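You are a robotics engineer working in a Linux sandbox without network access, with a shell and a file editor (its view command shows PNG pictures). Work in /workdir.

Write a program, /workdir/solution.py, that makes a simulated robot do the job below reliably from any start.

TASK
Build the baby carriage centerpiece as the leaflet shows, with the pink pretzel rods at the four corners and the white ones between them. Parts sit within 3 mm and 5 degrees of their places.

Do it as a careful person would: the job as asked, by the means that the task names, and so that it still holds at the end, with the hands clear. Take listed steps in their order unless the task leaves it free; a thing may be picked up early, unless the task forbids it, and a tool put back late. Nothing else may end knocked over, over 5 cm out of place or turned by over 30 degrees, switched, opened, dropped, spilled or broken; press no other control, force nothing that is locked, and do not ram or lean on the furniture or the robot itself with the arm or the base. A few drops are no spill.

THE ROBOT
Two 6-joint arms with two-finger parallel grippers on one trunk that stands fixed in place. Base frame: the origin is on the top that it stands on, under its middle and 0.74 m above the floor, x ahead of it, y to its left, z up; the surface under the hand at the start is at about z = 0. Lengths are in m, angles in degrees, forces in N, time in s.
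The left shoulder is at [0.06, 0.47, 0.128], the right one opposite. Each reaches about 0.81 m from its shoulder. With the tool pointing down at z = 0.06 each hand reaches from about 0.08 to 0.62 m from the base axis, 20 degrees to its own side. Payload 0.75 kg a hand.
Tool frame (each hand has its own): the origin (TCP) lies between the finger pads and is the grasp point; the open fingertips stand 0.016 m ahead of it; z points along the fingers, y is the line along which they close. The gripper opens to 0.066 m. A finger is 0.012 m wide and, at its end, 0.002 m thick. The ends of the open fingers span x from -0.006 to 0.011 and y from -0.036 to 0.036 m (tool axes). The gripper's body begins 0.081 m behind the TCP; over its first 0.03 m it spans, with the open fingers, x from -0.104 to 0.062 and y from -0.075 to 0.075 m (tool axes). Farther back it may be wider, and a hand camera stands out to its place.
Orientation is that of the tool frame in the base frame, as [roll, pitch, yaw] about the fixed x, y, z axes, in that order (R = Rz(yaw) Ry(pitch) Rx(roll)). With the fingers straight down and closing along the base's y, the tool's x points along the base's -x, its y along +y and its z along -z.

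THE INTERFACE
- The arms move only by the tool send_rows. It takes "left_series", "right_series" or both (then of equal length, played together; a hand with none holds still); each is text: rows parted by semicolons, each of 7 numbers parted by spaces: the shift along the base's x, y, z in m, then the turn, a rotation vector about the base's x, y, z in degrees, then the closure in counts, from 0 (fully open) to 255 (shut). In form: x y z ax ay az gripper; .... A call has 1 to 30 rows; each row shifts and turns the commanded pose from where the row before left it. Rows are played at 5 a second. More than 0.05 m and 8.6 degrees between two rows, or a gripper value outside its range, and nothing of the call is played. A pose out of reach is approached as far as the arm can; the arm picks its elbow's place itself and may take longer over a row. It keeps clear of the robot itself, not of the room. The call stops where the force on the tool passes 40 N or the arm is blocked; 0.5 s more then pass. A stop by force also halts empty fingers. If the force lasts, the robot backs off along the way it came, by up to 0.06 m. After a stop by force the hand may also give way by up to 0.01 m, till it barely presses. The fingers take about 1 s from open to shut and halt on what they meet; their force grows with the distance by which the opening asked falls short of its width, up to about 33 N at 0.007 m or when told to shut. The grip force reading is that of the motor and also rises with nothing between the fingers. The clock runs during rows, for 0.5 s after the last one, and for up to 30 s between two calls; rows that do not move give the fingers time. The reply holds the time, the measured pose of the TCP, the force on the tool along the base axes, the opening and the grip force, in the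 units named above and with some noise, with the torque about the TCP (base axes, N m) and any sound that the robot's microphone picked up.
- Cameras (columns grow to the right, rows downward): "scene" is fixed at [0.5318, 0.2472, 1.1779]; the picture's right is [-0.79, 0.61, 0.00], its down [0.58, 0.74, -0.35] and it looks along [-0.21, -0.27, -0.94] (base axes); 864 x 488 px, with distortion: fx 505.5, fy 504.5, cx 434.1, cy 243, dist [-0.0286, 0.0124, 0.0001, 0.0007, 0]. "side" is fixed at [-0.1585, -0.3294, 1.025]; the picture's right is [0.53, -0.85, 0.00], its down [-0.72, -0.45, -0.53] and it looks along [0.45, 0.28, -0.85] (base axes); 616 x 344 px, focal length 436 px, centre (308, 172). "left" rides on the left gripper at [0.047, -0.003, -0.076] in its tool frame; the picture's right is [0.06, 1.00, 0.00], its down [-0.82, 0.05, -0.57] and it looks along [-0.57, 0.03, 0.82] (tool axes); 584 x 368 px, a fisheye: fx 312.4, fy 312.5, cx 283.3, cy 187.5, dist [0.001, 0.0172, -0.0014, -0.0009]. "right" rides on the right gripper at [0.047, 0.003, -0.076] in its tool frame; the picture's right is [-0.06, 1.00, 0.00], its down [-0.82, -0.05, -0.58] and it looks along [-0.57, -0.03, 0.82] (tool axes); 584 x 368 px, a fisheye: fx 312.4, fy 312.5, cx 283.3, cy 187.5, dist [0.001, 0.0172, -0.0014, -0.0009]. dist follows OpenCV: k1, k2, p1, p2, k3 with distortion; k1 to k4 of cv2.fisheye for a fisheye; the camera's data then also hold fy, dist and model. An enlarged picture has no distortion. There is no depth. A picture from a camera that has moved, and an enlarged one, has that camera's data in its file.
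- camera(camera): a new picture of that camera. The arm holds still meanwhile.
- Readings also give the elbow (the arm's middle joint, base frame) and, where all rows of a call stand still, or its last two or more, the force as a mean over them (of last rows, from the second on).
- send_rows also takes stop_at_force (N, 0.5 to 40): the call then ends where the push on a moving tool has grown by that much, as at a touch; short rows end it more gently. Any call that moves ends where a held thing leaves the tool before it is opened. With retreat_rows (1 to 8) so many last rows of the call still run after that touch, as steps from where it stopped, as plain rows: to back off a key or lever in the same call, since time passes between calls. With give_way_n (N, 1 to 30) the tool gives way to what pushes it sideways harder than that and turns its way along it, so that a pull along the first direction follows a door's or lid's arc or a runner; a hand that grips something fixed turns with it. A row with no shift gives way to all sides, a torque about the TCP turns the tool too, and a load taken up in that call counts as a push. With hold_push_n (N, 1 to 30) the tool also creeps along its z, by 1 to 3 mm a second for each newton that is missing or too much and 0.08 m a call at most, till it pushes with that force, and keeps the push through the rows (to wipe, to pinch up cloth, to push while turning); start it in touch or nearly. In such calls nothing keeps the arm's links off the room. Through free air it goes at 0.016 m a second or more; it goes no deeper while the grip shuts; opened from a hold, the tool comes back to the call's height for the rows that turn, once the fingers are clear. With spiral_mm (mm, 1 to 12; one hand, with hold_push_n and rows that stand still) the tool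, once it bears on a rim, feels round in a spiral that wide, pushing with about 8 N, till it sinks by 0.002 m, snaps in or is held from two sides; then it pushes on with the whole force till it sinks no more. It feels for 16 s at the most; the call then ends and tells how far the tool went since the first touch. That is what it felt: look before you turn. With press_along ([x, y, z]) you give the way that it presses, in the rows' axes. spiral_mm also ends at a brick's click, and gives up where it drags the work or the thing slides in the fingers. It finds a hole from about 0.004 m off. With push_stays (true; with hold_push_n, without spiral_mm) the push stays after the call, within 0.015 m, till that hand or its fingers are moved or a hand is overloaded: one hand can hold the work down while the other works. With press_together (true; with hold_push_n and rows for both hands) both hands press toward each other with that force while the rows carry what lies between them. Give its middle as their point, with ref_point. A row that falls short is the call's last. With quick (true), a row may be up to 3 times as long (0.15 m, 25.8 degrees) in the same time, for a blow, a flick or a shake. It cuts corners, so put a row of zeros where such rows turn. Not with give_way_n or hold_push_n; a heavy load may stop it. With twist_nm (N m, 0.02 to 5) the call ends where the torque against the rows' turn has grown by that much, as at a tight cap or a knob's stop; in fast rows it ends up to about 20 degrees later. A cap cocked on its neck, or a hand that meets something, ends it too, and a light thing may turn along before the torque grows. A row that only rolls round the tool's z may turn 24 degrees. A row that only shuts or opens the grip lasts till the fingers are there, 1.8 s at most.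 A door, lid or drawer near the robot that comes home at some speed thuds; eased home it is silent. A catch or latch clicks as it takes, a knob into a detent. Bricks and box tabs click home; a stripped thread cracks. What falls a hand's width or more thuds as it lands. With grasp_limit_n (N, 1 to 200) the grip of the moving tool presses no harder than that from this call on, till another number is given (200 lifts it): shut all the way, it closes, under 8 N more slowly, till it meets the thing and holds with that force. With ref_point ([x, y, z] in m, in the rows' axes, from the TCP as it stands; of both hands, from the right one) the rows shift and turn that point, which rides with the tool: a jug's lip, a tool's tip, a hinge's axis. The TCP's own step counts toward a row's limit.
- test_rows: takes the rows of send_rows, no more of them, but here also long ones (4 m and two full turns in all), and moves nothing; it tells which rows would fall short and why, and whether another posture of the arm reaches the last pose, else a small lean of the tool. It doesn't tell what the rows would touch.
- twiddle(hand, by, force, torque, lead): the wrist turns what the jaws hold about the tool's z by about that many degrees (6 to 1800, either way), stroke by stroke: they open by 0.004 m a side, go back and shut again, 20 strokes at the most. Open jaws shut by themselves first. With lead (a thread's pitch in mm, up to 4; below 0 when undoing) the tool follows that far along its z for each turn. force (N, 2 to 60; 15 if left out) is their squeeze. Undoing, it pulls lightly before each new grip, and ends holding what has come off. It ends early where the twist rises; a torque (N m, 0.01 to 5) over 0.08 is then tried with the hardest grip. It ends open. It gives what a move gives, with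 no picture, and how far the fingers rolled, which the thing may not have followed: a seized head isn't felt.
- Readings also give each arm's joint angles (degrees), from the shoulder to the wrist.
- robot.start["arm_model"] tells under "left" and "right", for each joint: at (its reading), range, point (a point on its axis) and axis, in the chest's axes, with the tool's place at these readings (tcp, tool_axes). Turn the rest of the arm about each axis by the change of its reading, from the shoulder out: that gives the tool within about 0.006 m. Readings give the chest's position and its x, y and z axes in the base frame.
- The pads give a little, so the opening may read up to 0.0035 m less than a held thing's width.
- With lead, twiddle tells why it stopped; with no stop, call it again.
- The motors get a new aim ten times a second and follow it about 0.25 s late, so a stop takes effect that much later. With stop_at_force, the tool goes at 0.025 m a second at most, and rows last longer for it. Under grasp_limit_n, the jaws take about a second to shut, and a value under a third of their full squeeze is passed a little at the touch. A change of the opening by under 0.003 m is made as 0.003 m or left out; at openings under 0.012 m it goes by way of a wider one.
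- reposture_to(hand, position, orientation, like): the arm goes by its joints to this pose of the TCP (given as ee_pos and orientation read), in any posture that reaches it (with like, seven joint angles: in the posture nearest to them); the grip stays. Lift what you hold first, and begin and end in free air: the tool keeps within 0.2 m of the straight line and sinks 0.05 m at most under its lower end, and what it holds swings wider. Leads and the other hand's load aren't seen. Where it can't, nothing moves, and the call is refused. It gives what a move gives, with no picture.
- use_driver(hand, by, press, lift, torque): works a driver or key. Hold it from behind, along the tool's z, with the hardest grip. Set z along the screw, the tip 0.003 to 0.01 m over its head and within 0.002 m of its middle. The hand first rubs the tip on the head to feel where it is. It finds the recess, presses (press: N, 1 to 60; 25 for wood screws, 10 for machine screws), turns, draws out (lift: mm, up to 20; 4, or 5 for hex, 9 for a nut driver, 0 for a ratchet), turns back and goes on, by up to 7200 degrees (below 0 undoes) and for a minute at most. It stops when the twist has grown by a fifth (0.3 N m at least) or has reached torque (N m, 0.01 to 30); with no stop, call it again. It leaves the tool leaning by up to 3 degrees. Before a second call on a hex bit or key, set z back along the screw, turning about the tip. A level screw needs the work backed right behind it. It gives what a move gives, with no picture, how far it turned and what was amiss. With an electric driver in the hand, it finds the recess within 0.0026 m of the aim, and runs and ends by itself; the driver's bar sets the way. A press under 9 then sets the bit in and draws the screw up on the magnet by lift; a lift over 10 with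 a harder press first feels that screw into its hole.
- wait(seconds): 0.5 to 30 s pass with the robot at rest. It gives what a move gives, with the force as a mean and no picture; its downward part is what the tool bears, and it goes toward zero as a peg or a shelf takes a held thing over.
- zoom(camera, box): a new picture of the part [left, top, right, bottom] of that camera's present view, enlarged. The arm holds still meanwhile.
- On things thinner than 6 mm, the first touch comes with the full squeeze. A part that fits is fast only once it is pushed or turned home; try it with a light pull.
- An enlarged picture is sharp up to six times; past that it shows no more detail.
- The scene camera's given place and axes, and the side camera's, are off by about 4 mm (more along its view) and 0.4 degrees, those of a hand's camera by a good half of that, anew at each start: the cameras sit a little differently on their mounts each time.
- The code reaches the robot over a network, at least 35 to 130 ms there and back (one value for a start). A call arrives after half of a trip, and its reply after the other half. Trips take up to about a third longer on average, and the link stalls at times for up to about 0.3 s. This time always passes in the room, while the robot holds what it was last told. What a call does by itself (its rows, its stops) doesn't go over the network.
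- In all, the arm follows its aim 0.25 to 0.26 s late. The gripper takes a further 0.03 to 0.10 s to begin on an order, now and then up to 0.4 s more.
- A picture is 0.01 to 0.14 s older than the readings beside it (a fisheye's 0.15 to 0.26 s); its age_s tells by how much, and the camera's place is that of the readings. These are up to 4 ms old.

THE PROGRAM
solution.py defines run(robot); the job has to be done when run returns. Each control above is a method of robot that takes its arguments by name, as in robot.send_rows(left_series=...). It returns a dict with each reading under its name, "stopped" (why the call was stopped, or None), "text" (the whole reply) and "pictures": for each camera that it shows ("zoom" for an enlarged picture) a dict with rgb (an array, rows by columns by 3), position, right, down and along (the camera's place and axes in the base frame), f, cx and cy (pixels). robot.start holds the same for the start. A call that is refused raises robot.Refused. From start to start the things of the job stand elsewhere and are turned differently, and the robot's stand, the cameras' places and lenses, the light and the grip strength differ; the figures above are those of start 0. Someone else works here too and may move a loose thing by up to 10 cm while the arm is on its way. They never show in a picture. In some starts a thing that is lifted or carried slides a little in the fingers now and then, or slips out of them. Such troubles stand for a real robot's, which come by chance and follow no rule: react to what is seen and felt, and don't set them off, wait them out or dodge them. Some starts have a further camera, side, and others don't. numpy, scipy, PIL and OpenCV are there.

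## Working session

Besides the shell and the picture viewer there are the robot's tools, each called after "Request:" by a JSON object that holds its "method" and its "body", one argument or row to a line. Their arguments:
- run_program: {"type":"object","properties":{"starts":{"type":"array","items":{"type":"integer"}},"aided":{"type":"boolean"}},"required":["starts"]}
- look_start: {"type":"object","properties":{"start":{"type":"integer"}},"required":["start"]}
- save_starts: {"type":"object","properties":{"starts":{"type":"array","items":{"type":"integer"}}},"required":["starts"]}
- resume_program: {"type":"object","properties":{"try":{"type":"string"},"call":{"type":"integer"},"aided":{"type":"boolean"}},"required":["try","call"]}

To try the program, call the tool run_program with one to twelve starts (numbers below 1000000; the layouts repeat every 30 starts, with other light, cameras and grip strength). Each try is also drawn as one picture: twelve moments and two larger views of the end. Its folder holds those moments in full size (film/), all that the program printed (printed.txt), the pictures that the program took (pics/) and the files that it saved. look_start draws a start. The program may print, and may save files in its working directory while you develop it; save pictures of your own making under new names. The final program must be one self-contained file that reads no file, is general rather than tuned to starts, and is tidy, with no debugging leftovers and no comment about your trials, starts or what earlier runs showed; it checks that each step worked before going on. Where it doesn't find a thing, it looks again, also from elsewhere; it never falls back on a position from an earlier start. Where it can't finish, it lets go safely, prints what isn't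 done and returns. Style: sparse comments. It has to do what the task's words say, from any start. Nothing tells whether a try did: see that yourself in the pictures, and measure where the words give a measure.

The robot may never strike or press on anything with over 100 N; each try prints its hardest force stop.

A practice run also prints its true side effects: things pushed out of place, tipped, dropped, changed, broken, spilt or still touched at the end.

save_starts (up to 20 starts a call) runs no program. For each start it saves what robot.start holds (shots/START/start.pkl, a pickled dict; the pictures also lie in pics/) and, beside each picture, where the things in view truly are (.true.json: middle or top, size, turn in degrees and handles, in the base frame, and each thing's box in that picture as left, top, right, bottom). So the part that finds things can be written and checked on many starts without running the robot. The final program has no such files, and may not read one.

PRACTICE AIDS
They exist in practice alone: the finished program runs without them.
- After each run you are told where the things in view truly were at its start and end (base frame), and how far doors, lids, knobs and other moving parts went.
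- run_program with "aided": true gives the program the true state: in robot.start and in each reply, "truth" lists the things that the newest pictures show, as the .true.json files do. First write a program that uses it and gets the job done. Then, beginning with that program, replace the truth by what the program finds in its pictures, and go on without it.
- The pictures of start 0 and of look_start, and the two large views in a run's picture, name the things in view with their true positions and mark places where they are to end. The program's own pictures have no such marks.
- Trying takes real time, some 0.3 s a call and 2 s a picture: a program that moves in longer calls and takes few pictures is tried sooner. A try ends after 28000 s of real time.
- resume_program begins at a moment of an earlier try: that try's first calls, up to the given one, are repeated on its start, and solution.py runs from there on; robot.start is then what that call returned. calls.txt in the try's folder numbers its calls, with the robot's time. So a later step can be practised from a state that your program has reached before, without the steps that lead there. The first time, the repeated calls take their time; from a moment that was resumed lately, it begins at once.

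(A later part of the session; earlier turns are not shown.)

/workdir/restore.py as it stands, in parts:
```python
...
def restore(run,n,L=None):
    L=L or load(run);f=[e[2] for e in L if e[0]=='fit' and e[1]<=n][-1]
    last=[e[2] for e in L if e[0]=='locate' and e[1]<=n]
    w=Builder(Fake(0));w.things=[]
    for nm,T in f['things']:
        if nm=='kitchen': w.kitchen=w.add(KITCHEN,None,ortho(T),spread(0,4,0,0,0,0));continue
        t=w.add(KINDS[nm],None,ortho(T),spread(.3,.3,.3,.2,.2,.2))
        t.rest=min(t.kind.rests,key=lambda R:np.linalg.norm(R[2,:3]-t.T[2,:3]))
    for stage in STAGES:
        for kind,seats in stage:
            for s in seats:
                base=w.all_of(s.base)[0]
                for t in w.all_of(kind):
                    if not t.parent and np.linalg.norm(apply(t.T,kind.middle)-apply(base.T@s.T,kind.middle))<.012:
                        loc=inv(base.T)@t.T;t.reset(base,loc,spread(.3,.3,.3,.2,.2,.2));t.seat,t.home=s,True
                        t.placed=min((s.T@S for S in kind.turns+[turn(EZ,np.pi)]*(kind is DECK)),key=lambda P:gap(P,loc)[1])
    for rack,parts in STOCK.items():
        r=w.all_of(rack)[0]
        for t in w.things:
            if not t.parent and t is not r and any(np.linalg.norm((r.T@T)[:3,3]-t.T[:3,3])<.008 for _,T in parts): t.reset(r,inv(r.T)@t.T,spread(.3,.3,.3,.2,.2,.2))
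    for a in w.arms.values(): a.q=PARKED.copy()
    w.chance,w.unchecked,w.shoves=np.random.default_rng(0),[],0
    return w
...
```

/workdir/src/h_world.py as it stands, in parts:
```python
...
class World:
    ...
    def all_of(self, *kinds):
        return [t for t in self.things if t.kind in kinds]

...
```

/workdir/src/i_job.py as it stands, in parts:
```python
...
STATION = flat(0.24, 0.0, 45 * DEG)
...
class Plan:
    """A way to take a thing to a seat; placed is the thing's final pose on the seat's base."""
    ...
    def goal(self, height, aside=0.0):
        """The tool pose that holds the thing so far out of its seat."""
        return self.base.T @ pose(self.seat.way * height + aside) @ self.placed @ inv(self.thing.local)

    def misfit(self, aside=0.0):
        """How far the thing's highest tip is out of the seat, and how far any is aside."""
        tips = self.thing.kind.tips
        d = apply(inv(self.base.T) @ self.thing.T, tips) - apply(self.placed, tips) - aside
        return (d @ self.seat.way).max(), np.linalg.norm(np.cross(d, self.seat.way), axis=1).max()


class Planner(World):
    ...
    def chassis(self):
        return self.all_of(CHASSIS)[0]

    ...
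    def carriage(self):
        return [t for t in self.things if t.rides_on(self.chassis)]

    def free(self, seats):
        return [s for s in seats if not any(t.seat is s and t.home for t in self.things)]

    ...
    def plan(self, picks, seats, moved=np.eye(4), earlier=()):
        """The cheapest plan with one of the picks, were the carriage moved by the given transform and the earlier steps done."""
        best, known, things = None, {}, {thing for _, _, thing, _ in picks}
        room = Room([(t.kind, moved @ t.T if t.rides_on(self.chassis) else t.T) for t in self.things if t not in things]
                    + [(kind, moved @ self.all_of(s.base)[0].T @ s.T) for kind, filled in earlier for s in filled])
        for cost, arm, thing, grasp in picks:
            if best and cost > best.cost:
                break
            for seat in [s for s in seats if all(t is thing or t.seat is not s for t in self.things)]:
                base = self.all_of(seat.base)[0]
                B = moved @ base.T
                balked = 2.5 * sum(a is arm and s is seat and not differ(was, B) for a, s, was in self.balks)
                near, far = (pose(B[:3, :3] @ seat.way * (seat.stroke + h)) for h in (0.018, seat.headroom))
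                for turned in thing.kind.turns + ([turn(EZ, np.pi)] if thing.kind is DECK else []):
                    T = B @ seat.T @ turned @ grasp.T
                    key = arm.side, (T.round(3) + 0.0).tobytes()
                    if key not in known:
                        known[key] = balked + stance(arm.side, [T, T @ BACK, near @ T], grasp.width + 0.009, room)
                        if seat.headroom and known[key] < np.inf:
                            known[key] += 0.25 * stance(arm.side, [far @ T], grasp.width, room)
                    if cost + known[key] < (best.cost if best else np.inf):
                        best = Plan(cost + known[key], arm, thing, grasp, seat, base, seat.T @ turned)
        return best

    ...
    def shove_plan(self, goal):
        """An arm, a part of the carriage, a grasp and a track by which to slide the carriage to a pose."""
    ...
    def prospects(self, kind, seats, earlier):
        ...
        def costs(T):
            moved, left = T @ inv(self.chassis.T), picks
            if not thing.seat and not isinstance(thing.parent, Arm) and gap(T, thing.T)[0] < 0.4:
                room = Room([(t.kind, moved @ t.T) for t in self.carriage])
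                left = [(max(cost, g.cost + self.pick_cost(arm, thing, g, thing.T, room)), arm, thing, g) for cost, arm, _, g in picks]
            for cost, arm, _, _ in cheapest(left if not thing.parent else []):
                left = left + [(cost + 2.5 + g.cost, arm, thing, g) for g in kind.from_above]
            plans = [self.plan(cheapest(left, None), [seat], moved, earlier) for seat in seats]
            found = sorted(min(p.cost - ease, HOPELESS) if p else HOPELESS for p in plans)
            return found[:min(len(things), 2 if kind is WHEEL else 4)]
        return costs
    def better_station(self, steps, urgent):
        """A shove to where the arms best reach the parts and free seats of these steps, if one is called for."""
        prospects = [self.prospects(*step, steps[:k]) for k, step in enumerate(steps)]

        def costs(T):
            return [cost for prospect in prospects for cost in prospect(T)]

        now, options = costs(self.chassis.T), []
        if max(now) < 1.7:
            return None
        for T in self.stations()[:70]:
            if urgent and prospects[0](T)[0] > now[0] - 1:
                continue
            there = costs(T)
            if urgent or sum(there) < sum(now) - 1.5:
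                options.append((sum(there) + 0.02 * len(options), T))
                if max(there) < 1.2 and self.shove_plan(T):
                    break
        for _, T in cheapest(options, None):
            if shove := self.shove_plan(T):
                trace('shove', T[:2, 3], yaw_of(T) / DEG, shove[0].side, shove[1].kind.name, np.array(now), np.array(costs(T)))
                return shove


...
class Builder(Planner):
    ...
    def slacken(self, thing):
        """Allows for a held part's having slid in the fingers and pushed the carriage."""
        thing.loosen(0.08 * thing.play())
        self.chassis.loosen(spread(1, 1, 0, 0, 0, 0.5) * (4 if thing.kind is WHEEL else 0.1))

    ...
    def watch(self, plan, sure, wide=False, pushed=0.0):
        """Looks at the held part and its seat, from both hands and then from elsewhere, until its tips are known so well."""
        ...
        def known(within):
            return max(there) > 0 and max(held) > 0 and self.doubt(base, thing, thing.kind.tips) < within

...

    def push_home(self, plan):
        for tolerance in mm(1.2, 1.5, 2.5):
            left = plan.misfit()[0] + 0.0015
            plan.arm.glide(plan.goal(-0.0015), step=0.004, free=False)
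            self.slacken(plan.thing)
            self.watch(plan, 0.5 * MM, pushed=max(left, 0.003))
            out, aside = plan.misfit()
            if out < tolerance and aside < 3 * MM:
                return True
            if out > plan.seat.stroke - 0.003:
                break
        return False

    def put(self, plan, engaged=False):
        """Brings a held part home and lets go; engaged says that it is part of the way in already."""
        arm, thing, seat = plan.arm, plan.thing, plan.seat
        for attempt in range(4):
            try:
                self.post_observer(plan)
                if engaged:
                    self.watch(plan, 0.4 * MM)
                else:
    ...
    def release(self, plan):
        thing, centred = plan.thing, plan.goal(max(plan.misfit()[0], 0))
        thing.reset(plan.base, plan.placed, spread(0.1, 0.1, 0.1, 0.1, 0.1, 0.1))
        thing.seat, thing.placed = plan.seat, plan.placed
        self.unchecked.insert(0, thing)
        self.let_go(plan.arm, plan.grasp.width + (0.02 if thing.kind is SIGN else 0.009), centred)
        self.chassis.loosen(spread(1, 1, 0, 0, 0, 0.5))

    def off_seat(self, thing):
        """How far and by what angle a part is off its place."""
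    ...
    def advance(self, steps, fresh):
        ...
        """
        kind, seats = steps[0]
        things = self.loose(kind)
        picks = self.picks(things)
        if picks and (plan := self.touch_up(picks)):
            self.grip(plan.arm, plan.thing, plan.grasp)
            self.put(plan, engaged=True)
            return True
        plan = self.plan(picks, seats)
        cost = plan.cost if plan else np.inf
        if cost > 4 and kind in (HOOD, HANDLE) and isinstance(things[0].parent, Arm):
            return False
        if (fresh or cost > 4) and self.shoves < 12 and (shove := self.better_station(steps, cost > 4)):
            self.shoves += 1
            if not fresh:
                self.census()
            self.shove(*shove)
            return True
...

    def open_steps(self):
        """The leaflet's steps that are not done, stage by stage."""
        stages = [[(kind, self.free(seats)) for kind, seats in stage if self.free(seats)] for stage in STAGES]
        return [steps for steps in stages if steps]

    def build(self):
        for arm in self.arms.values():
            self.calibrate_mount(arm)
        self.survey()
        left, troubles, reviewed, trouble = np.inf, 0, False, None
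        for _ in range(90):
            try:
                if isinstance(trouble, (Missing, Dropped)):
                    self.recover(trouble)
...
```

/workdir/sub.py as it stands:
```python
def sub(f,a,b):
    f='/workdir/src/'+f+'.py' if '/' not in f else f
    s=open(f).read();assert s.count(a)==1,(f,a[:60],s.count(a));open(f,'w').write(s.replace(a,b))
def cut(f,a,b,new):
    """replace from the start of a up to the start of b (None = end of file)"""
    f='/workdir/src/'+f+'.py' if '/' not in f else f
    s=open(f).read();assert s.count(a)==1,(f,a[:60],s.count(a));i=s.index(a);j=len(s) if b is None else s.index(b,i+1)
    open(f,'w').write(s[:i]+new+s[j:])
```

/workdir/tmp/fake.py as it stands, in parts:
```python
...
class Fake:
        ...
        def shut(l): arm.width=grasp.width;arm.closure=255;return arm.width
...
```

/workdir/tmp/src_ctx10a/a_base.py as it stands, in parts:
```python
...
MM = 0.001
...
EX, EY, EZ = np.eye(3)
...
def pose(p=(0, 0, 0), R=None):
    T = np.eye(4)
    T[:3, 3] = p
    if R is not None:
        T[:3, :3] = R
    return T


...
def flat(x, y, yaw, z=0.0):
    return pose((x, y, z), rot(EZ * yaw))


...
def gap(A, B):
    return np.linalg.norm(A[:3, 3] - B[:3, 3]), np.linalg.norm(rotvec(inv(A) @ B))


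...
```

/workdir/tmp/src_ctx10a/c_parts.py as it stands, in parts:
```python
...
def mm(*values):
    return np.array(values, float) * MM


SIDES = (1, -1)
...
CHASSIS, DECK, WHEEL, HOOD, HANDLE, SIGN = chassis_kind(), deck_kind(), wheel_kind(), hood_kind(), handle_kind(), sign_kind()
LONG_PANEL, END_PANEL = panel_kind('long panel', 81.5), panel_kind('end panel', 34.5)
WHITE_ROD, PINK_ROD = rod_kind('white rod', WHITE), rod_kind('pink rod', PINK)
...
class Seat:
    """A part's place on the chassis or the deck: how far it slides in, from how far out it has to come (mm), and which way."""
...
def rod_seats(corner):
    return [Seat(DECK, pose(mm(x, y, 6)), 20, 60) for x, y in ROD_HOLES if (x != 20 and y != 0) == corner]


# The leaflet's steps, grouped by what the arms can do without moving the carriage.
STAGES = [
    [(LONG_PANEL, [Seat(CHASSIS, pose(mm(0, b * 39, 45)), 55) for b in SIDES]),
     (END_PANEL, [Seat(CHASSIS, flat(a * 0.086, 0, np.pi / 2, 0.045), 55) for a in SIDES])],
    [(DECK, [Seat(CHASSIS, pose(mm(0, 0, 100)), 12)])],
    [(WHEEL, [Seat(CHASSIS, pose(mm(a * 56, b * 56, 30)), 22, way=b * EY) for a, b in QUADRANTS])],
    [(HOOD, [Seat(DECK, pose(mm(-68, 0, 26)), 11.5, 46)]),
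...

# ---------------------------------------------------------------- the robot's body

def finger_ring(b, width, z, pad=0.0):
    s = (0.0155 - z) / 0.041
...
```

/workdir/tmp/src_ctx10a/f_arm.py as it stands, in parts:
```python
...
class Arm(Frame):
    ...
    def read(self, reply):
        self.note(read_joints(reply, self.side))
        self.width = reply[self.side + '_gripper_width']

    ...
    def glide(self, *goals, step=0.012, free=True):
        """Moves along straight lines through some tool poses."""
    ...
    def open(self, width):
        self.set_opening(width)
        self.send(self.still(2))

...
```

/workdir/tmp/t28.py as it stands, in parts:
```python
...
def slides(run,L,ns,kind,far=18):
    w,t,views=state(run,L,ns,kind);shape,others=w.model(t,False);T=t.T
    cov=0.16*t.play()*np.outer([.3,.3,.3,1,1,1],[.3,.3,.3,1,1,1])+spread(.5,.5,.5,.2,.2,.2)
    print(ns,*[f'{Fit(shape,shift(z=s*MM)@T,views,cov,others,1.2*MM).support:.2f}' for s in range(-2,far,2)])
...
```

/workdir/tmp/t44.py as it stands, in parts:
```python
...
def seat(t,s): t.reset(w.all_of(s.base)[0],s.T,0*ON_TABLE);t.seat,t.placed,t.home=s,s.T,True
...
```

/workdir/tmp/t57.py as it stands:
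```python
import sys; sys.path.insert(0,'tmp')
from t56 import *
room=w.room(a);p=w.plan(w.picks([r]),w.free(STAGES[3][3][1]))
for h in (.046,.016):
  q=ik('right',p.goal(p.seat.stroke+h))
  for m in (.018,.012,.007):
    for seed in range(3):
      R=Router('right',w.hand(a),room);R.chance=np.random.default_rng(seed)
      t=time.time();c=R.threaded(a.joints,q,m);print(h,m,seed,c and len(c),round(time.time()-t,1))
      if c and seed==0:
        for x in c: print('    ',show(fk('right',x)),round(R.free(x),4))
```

```bash
cd /workdir && cat > tmp/e3.py <<'E'
from sub import *
cut('c_parts',"# The leaflet's steps, grouped","\n\n# ---------------------------------------------------------------- the robot's body",'''BODY_STEPS = [(LONG_PANEL, [Seat(CHASSIS, pose(mm(0, b * 39, 45)), 55) for b in SIDES]),
              (END_PANEL, [Seat(CHASSIS, flat(a * 0.086, 0, np.pi / 2, 0.045), 55) for a in SIDES])]
DECK_STEP = DECK, [Seat(CHASSIS, pose(mm(0, 0, 100)), 12)]
WHEEL_STEPS = {b: (WHEEL, [Seat(CHASSIS, pose(mm(a * 56, b * 56, 30)), 22, way=b * EY) for a in SIDES]) for b in SIDES}
TOP_STEPS = [(HOOD, [Seat(DECK, pose(mm(-68, 0, 26)), 11.5, 46)]),
             (HANDLE, [Seat(DECK, pose(mm(89, 0, 5)), 21)]),
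             (WHITE_ROD, rod_seats(False)),
             (PINK_ROD, rod_seats(True)),
             (SIGN, [Seat(DECK, pose(mm(20, 0, 26)), 26, 105)])]
''')
cut('i_job','    def open_steps(self):','    def build(self):','''    def open_steps(self):
        """The leaflet's steps that are not done, grouped by what the arms can do without moving the carriage."""
        left = 1 if self.all_of(DECK)[0].local[0, 0] > 0 else -1
        stages = BODY_STEPS, [DECK_STEP], [WHEEL_STEPS[left]], [WHEEL_STEPS[-left], *TOP_STEPS]
        stages = [[(kind, self.free(seats)) for kind, seats in stage if self.free(seats)] for stage in stages]
        return [steps for steps in stages if steps]

''')
sub('i_job','''                    if cost + known[key] < (best.cost if best else np.inf):
                        best = Plan(cost + known[key], arm, thing, grasp, seat, base, seat.T @ turned)
''','''                    total = cost + known[key] + (thing.kind is DECK and gap(B @ turned, STATION)[1] > np.pi / 2)
                    if total < (best.cost if best else np.inf):
                        best = Plan(total, arm, thing, grasp, seat, base, seat.T @ turned)
''')
sub('i_job',"return found[:min(len(things), 2 if kind is WHEEL else 4)]","return found[:len(things)]")
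sub('i_job','''        now, options = costs(self.chassis.T), []
''','''        now, options, wheels = costs(self.chassis.T), [], sum(bool(t.seat) for t in self.all_of(WHEEL))
''')
sub('i_job','''            there = costs(T)
            if urgent or sum(there) < sum(now) - 1.5:
                options.append((sum(there) + 0.02 * len(options), T))
                if max(there) < 1.2 and self.shove_plan(T):
''','''            # Wheels creep along their axles while the carriage slides.
            there, jolts = costs(T), wheels * (0.25 + np.dot(gap(T, self.chassis.T), (3, 0.2)))
            if urgent or sum(there) + jolts < sum(now) - 1.5:
                options.append((sum(there) + jolts + 0.02 * len(options), T))
                if max(there) < 1.2 and wheels < 4 and self.shove_plan(T):
''')
sub('i_job','''        plan = self.plan(picks, seats)
        cost =''','''        plan = self.plan(picks, [things[0].seat] if things[0].seat else seats)
        cost =''')
cut('i_job','    def push_home(self, plan):','    def put(self','''    def push_home(self, plan):
        """Pushes an engaged part in; a long way is first tried for a short stretch."""
        for tolerance in mm(1.2, 1.2, 1.5, 2.5):
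            before = plan.misfit()[0]
            aim = before - 0.012 if before > 0.045 else -0.0015
            plan.arm.glide(plan.goal(aim), step=0.004, free=False)
            self.slacken(plan.thing)
            self.watch(plan, 0.5 * MM, pushed=max(before - aim, 0.003))
            out, aside = plan.misfit()
            if out < tolerance and aside < 3 * MM:
                return True
            if out > plan.seat.stroke - (0.008 if aim > 0 else 0.003):
                break
        return False

''')
sub('i_job','''        self.unchecked.insert(0, thing)
''','''        self.unchecked.insert(0, thing)
        if thing.kind is SIGN:
            # It stands on a narrow foot and tips over if the arm springs back against it.
            plan.arm.shut(1)
''')
s=open('restore.py').read().replace("for stage in STAGES:","for stage in (BODY_STEPS,[DECK_STEP],WHEEL_STEPS.values(),TOP_STEPS):");open('restore.py','w').write(s)
E
./py tmp/e3.py; sed -i 's/STAGES\[3\]\[3\]/TOP_STEPS[3]/' tmp/t56.py tmp/t57.py; ls shots | sort -n | tr '\n' ' '; (timeout 560 ./py tmp/fake.py 0 1 2 3 4 > tmp/f1.txt 2>&1 &  timeout 560 ./py tmp/fake.py 5 6 7 8 13 > tmp/f2.txt 2>&1; wait); cat tmp/f1.txt tmp/f2.txt
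```

```text
0 1 2 3 4 5 6 7 8 9 10 11 12 13 14 15 16 17 18 19 0 60s <l chas 0.24,-0.00,-135> ll0.0 ll0.3 el0.0 el0.1 dr0.7 <l deck 0.28,-0.00,-99> wl0.7 wl1.0 <r deck 0.22,-0.03,9> wl1.8 wl2.9 hr1.1 hr1.1 wr0.1 wr0.1 wr0.1 wr0.3 pr0.1 pr0.1 pr0.2 pr1.0 sr0.8 parked
1 56s <l chas 0.24,-0.00,-135> ll0.0 ll0.3 el0.0 el0.1 dr0.1 <l deck 0.32,-0.00,-117> wl0.7 wl1.4 <r deck 0.22,-0.03,27> wl3.0 <r deck 0.22,-0.03,9> wl3.1 hr1.1 hr1.4 wr0.1 wr0.1 wr0.1 wr0.3 pr0.1 pr0.1 pr0.2 pr0.9 sr0.8 parked
2 109s ll0.0 ll0.8 el0.0 el0.4 dr0.5 wl0.8 wl1.5 <r deck 0.26,-0.03,45> wl1.0 wl1.6 hr0.2 <r deck 0.22,-0.03,-153> hr1.8 wr0.1 wr0.1 wr0.7 wr0.7 pr0.1 pr0.5 pr0.9 pr2.1 sr0.4 parked
3 72s <l chas 0.24,-0.00,-135> ll0.0 ll0.3 el0.0 el0.1 dr0.1 <l deck 0.28,-0.00,-99> wl0.7 wl1.0 <r deck 0.26,-0.03,9> wl1.3 wl2.6 <r deck 0.18,-0.03,27> hr1.0 hr1.1 wr0.1 wr0.1 wr0.1 wr0.1 pr0.1 pr0.2 pr0.4 pr0.8 sr0.3 parked
4 71s <l chas 0.24,-0.00,-135> ll0.0 ll0.3 el0.0 el0.1 dr0.1 <l deck 0.28,-0.00,-117> wl0.6 wl1.0 <r deck 0.26,-0.03,45> wl1.0 wl1.6 hr0.2 hr1.2 wr0.1 wr0.1 wr0.1 wr0.7 pr0.1 pr0.2 pr0.7 pr2.6 sr0.3 parked
5 83s <l chas 0.22,0.01,45> ll0.0 ll0.1 el0.0 el0.1 dr0.1 <l deck 0.29,0.03,63> wl0.7 wl2.2 <l deck 0.22,0.01,-171> wl1.7 wl3.1 <r deck 0.19,-0.01,-153> hr0.1 hr3.4 wr0.1 wr0.1 wr0.3 wr0.4 pr0.1 pr0.2 pr0.4 pr1.4 sr0.4 parked
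6 85s <l chas 0.24,-0.00,-135> ll0.0 ll0.3 el0.0 el0.1 dr0.1 <l deck 0.28,-0.00,-117> wl0.6 wl1.0 <r deck 0.22,-0.03,27> wl2.6 <r deck 0.22,-0.03,9> wl3.1 hr0.1 hr3.0 wr0.1 wr0.1 wr0.1 wr0.3 pr0.1 pr0.2 pr0.3 pr0.8 sr0.8 parked
7 82s <l chas 0.24,-0.00,-135> ll0.0 ll0.3 el0.0 el0.1 dr0.1 <l deck 0.32,-0.00,-117> wl0.7 wl1.2 <r deck 0.26,-0.03,45> wl1.6 wl2.8 hr0.2 hr1.2 wr0.1 wr0.1 wr0.1 wr0.7 pr0.1 pr0.3 pr0.7 pr1.9 sr0.3 parked
8 70s <l chas 0.24,-0.00,45> ll0.0 ll0.3 el0.0 el0.1 dr0.1 <l deck 0.28,-0.00,63> wl0.6 wl1.0 <r deck 0.26,-0.03,-135> wl1.1 wl1.6 hr0.2 hr3.9 wr0.1 wr0.1 wr0.1 wr0.7 pr0.1 pr0.3 pr1.1 pr2.0 sr0.3 parked
13 103s ll0.0 ll0.7 el0.0 el0.1 dr0.0 <l deck 0.31,0.03,-117> wl0.7 wl1.1 <r deck 0.22,-0.03,27> wl2.8 <r deck 0.22,-0.03,9> wl3.1 hr0.1 [detour hand inf 2.9] hr1.1 wr0.1 wr0.1 wr0.1 wr0.3 pr0.1 pr0.1 pr0.2 pr0.9 sr0.8 parked
```

```bash
cd /workdir && cat > tmp/e4.py <<'E'
from sub import *
sub('i_job','''            return [cost for prospect in prospects for cost in prospect(T)]
''','''            found = [prospect(T) for prospect in prospects]
            return sum(found, found[0] if steps[0][0] is WHEEL else [])
''')
E
./py tmp/e4.py; (timeout 570 ./py tmp/fake.py 0 1 6 10 11 12 > tmp/f1.txt 2>&1 &  timeout 570 ./py tmp/fake.py 3 5 15 16 17 18 > tmp/f2.txt 2>&1; wait); cat tmp/f1.txt tmp/f2.txt
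```

```text
0 74s <l chas 0.24,-0.00,-135> ll0.0 ll0.3 el0.0 el0.1 dr0.7 <l deck 0.28,-0.00,-99> wl0.7 wl1.0 <r deck 0.26,-0.03,45> wl1.0 wl1.5 <r deck 0.22,-0.03,9> hr1.1 hr1.1 wr0.1 wr0.1 wr0.1 wr0.3 pr0.1 pr0.1 pr0.2 pr1.0 sr0.8 parked
1 111s <l chas 0.24,-0.00,-135> ll0.0 ll0.3 el0.0 el0.1 dr0.1 <l deck 0.32,-0.00,-117> wl0.7 wl1.4 <r deck 0.26,-0.03,45> wl1.5 wl1.6 <r deck 0.22,-0.03,-153> hr0.0 hr1.4 wr0.1 wr0.1 wr0.7 wr0.7 pr0.1 pr0.3 pr0.6 pr2.5 sr0.4 parked
6 90s <l chas 0.24,-0.00,-135> ll0.0 ll0.3 el0.0 el0.1 dr0.1 <l deck 0.28,-0.00,-117> wl0.6 wl1.0 <l deck 0.24,-0.00,9> wl1.6 wl2.7 <r deck 0.22,-0.03,9> hr0.1 hr3.0 wr0.1 wr0.1 wr0.1 wr0.3 pr0.1 pr0.2 pr0.3 pr0.8 sr0.8 parked
10 81s <l chas 0.24,-0.00,45> ll0.0 ll0.3 el0.0 el0.1 dr0.7 <l deck 0.26,0.03,45> wl1.0 wl2.0 <l deck 0.24,-0.00,-153> wl2.4 wl2.5 <r deck 0.20,-0.06,-135> hr0.2 <r deck 0.22,-0.03,63> hr4.4 wr0.1 wr0.2 wr0.4 wr0.7 pr0.1 pr0.3 pr1.6 pr1.6 sr0.3 parked
11 35s ll0.0 ll0.1 el0.0 el0.1 dr0.1 <l deck 0.30,-0.03,-135> wl0.8 wl2.1 <r deck 0.30,-0.03,45> wl0.8 wl2.3 hr0.5 hr1.2 wr0.1 wr0.1 wr0.4 wr0.7 pr0.1 pr0.4 pr1.6 pr1.7 sr0.3 parked
12 72s <l chas 0.24,-0.00,45> ll0.0 ll0.3 el0.0 el0.1 dr0.2 <l deck 0.28,-0.00,63> wl0.6 wl1.0 <r deck 0.26,-0.03,-135> wl1.0 wl1.6 <r deck 0.18,-0.03,-153> hr1.0 [detour hand inf 2.3] hr1.1 wr0.1 wr0.1 wr0.1 wr0.1 pr0.1 pr0.1 pr0.2 pr0.8 sr0.3 parked
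3 73s <l chas 0.24,-0.00,-135> ll0.0 ll0.3 el0.0 el0.1 dr0.1 <l deck 0.28,-0.00,-99> wl0.7 wl1.0 <r deck 0.26,-0.03,9> wl1.3 wl2.6 <r deck 0.18,-0.03,27> hr1.0 hr1.1 wr0.1 wr0.1 wr0.1 wr0.1 pr0.1 pr0.2 pr0.4 pr0.8 sr0.3 parked
5 85s <l chas 0.22,0.01,45> ll0.0 ll0.1 el0.0 el0.1 dr0.1 <l deck 0.29,0.03,63> wl0.7 wl2.2 <l deck 0.22,0.01,-171> wl1.7 wl3.1 <r deck 0.19,-0.01,-153> hr0.1 hr3.4 wr0.1 wr0.1 wr0.3 wr0.4 pr0.1 pr0.2 pr0.4 pr1.4 sr0.4 parked
15 88s <l chas 0.24,-0.00,-135> ll0.0 ll0.3 el0.0 el0.1 dr0.2 <l deck 0.32,-0.00,-117> wl0.7 wl1.1 <r deck 0.26,-0.03,45> wl1.2 wl1.6 hr0.2 <r deck 0.22,-0.03,-117> hr1.4 wr0.1 wr0.2 wr0.4 wr0.7 pr0.1 pr0.3 pr1.3 pr1.6 sr0.3 parked
16 86s <l chas 0.24,-0.00,45> ll0.0 ll0.3 el0.0 el0.1 dr0.2 <l deck 0.28,-0.00,63> wl0.6 wl1.0 <l deck 0.24,-0.00,-171> wl1.5 wl2.6 hr0.4 <r deck 0.22,-0.03,-153> hr3.7 wr0.1 wr0.1 wr0.1 wr0.2 pr0.1 pr0.2 pr0.3 pr0.8 sr0.3 parked
17 86s <l chas 0.25,-0.00,45> ll0.0 ll0.4 el0.0 el0.1 dr1.0 <l deck 0.32,0.02,-117> wl0.7 wl1.1 <l deck 0.25,-0.00,9> wl1.6 wl3.1 hr0.8 <r deck 0.27,-0.03,9> hr1.4 wr0.1 wr0.1 wr0.6 wr0.7 pr0.1 pr0.3 pr0.3 pr1.0 sr0.8 parked
18 63s <l chas 0.24,-0.00,45> ll0.0 ll0.3 el0.0 el0.1 dr0.1 <l deck 0.28,-0.00,63> wl0.6 wl1.0 <l deck 0.24,-0.00,-171> wl1.7 wl2.9 <r deck 0.20,-0.00,9> hr0.0 hr3.1 wr0.1 wr0.2 wr0.7 wr0.7 pr0.1 pr0.6 pr1.0 pr1.3 sr1.2 parked
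```

```bash
cd /workdir && grep -c "class Router" src/g_plan.py && grep -n "jolts\|found\[0\] if\|arm.shut(1)\|a long way is first" src/i_job.py | cut -c1-150 && cat build.sh tmp/x_job.py && ./build.sh tmp/x_job.py && rm -rf tmp/src_021 && cp -r src tmp/src_021; wc -l solution.py; df -h /workdir | tail -1; free -m | head -2; pgrep -af python | head
```

```text
1
232:            return sum(found, found[0] if steps[0][0] is WHEEL else [])
241:            there, jolts = costs(T), wheels * (0.25 + np.dot(gap(T, self.chassis.T), (3, 0.2)))
242:            if urgent or sum(there) + jolts < sum(now) - 1.5:
243:                options.append((sum(there) + jolts + 0.02 * len(options), T))
455:        """Pushes an engaged part in; a long way is first tried for a short stretch."""
513:            plan.arm.shut(1)
#!/bin/bash
# ./build.sh [experiment file]: dev build; ./build.sh final: clean build
cd /workdir
if [ "$1" = final ]; then python3 finalize.py; else cat src/*.py tmp/devhead.py $1 > solution.py; fi
python3 -c "import ast;ast.parse(open('/workdir/solution.py').read())" && wc -l solution.py
2532 solution.py
2532 solution.py
/dev/vda        252G  7.8G   74G  10% /
               total        used        free      shared  buff/cache   available
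Mem:            3984         351        3678          13         157        3633
```

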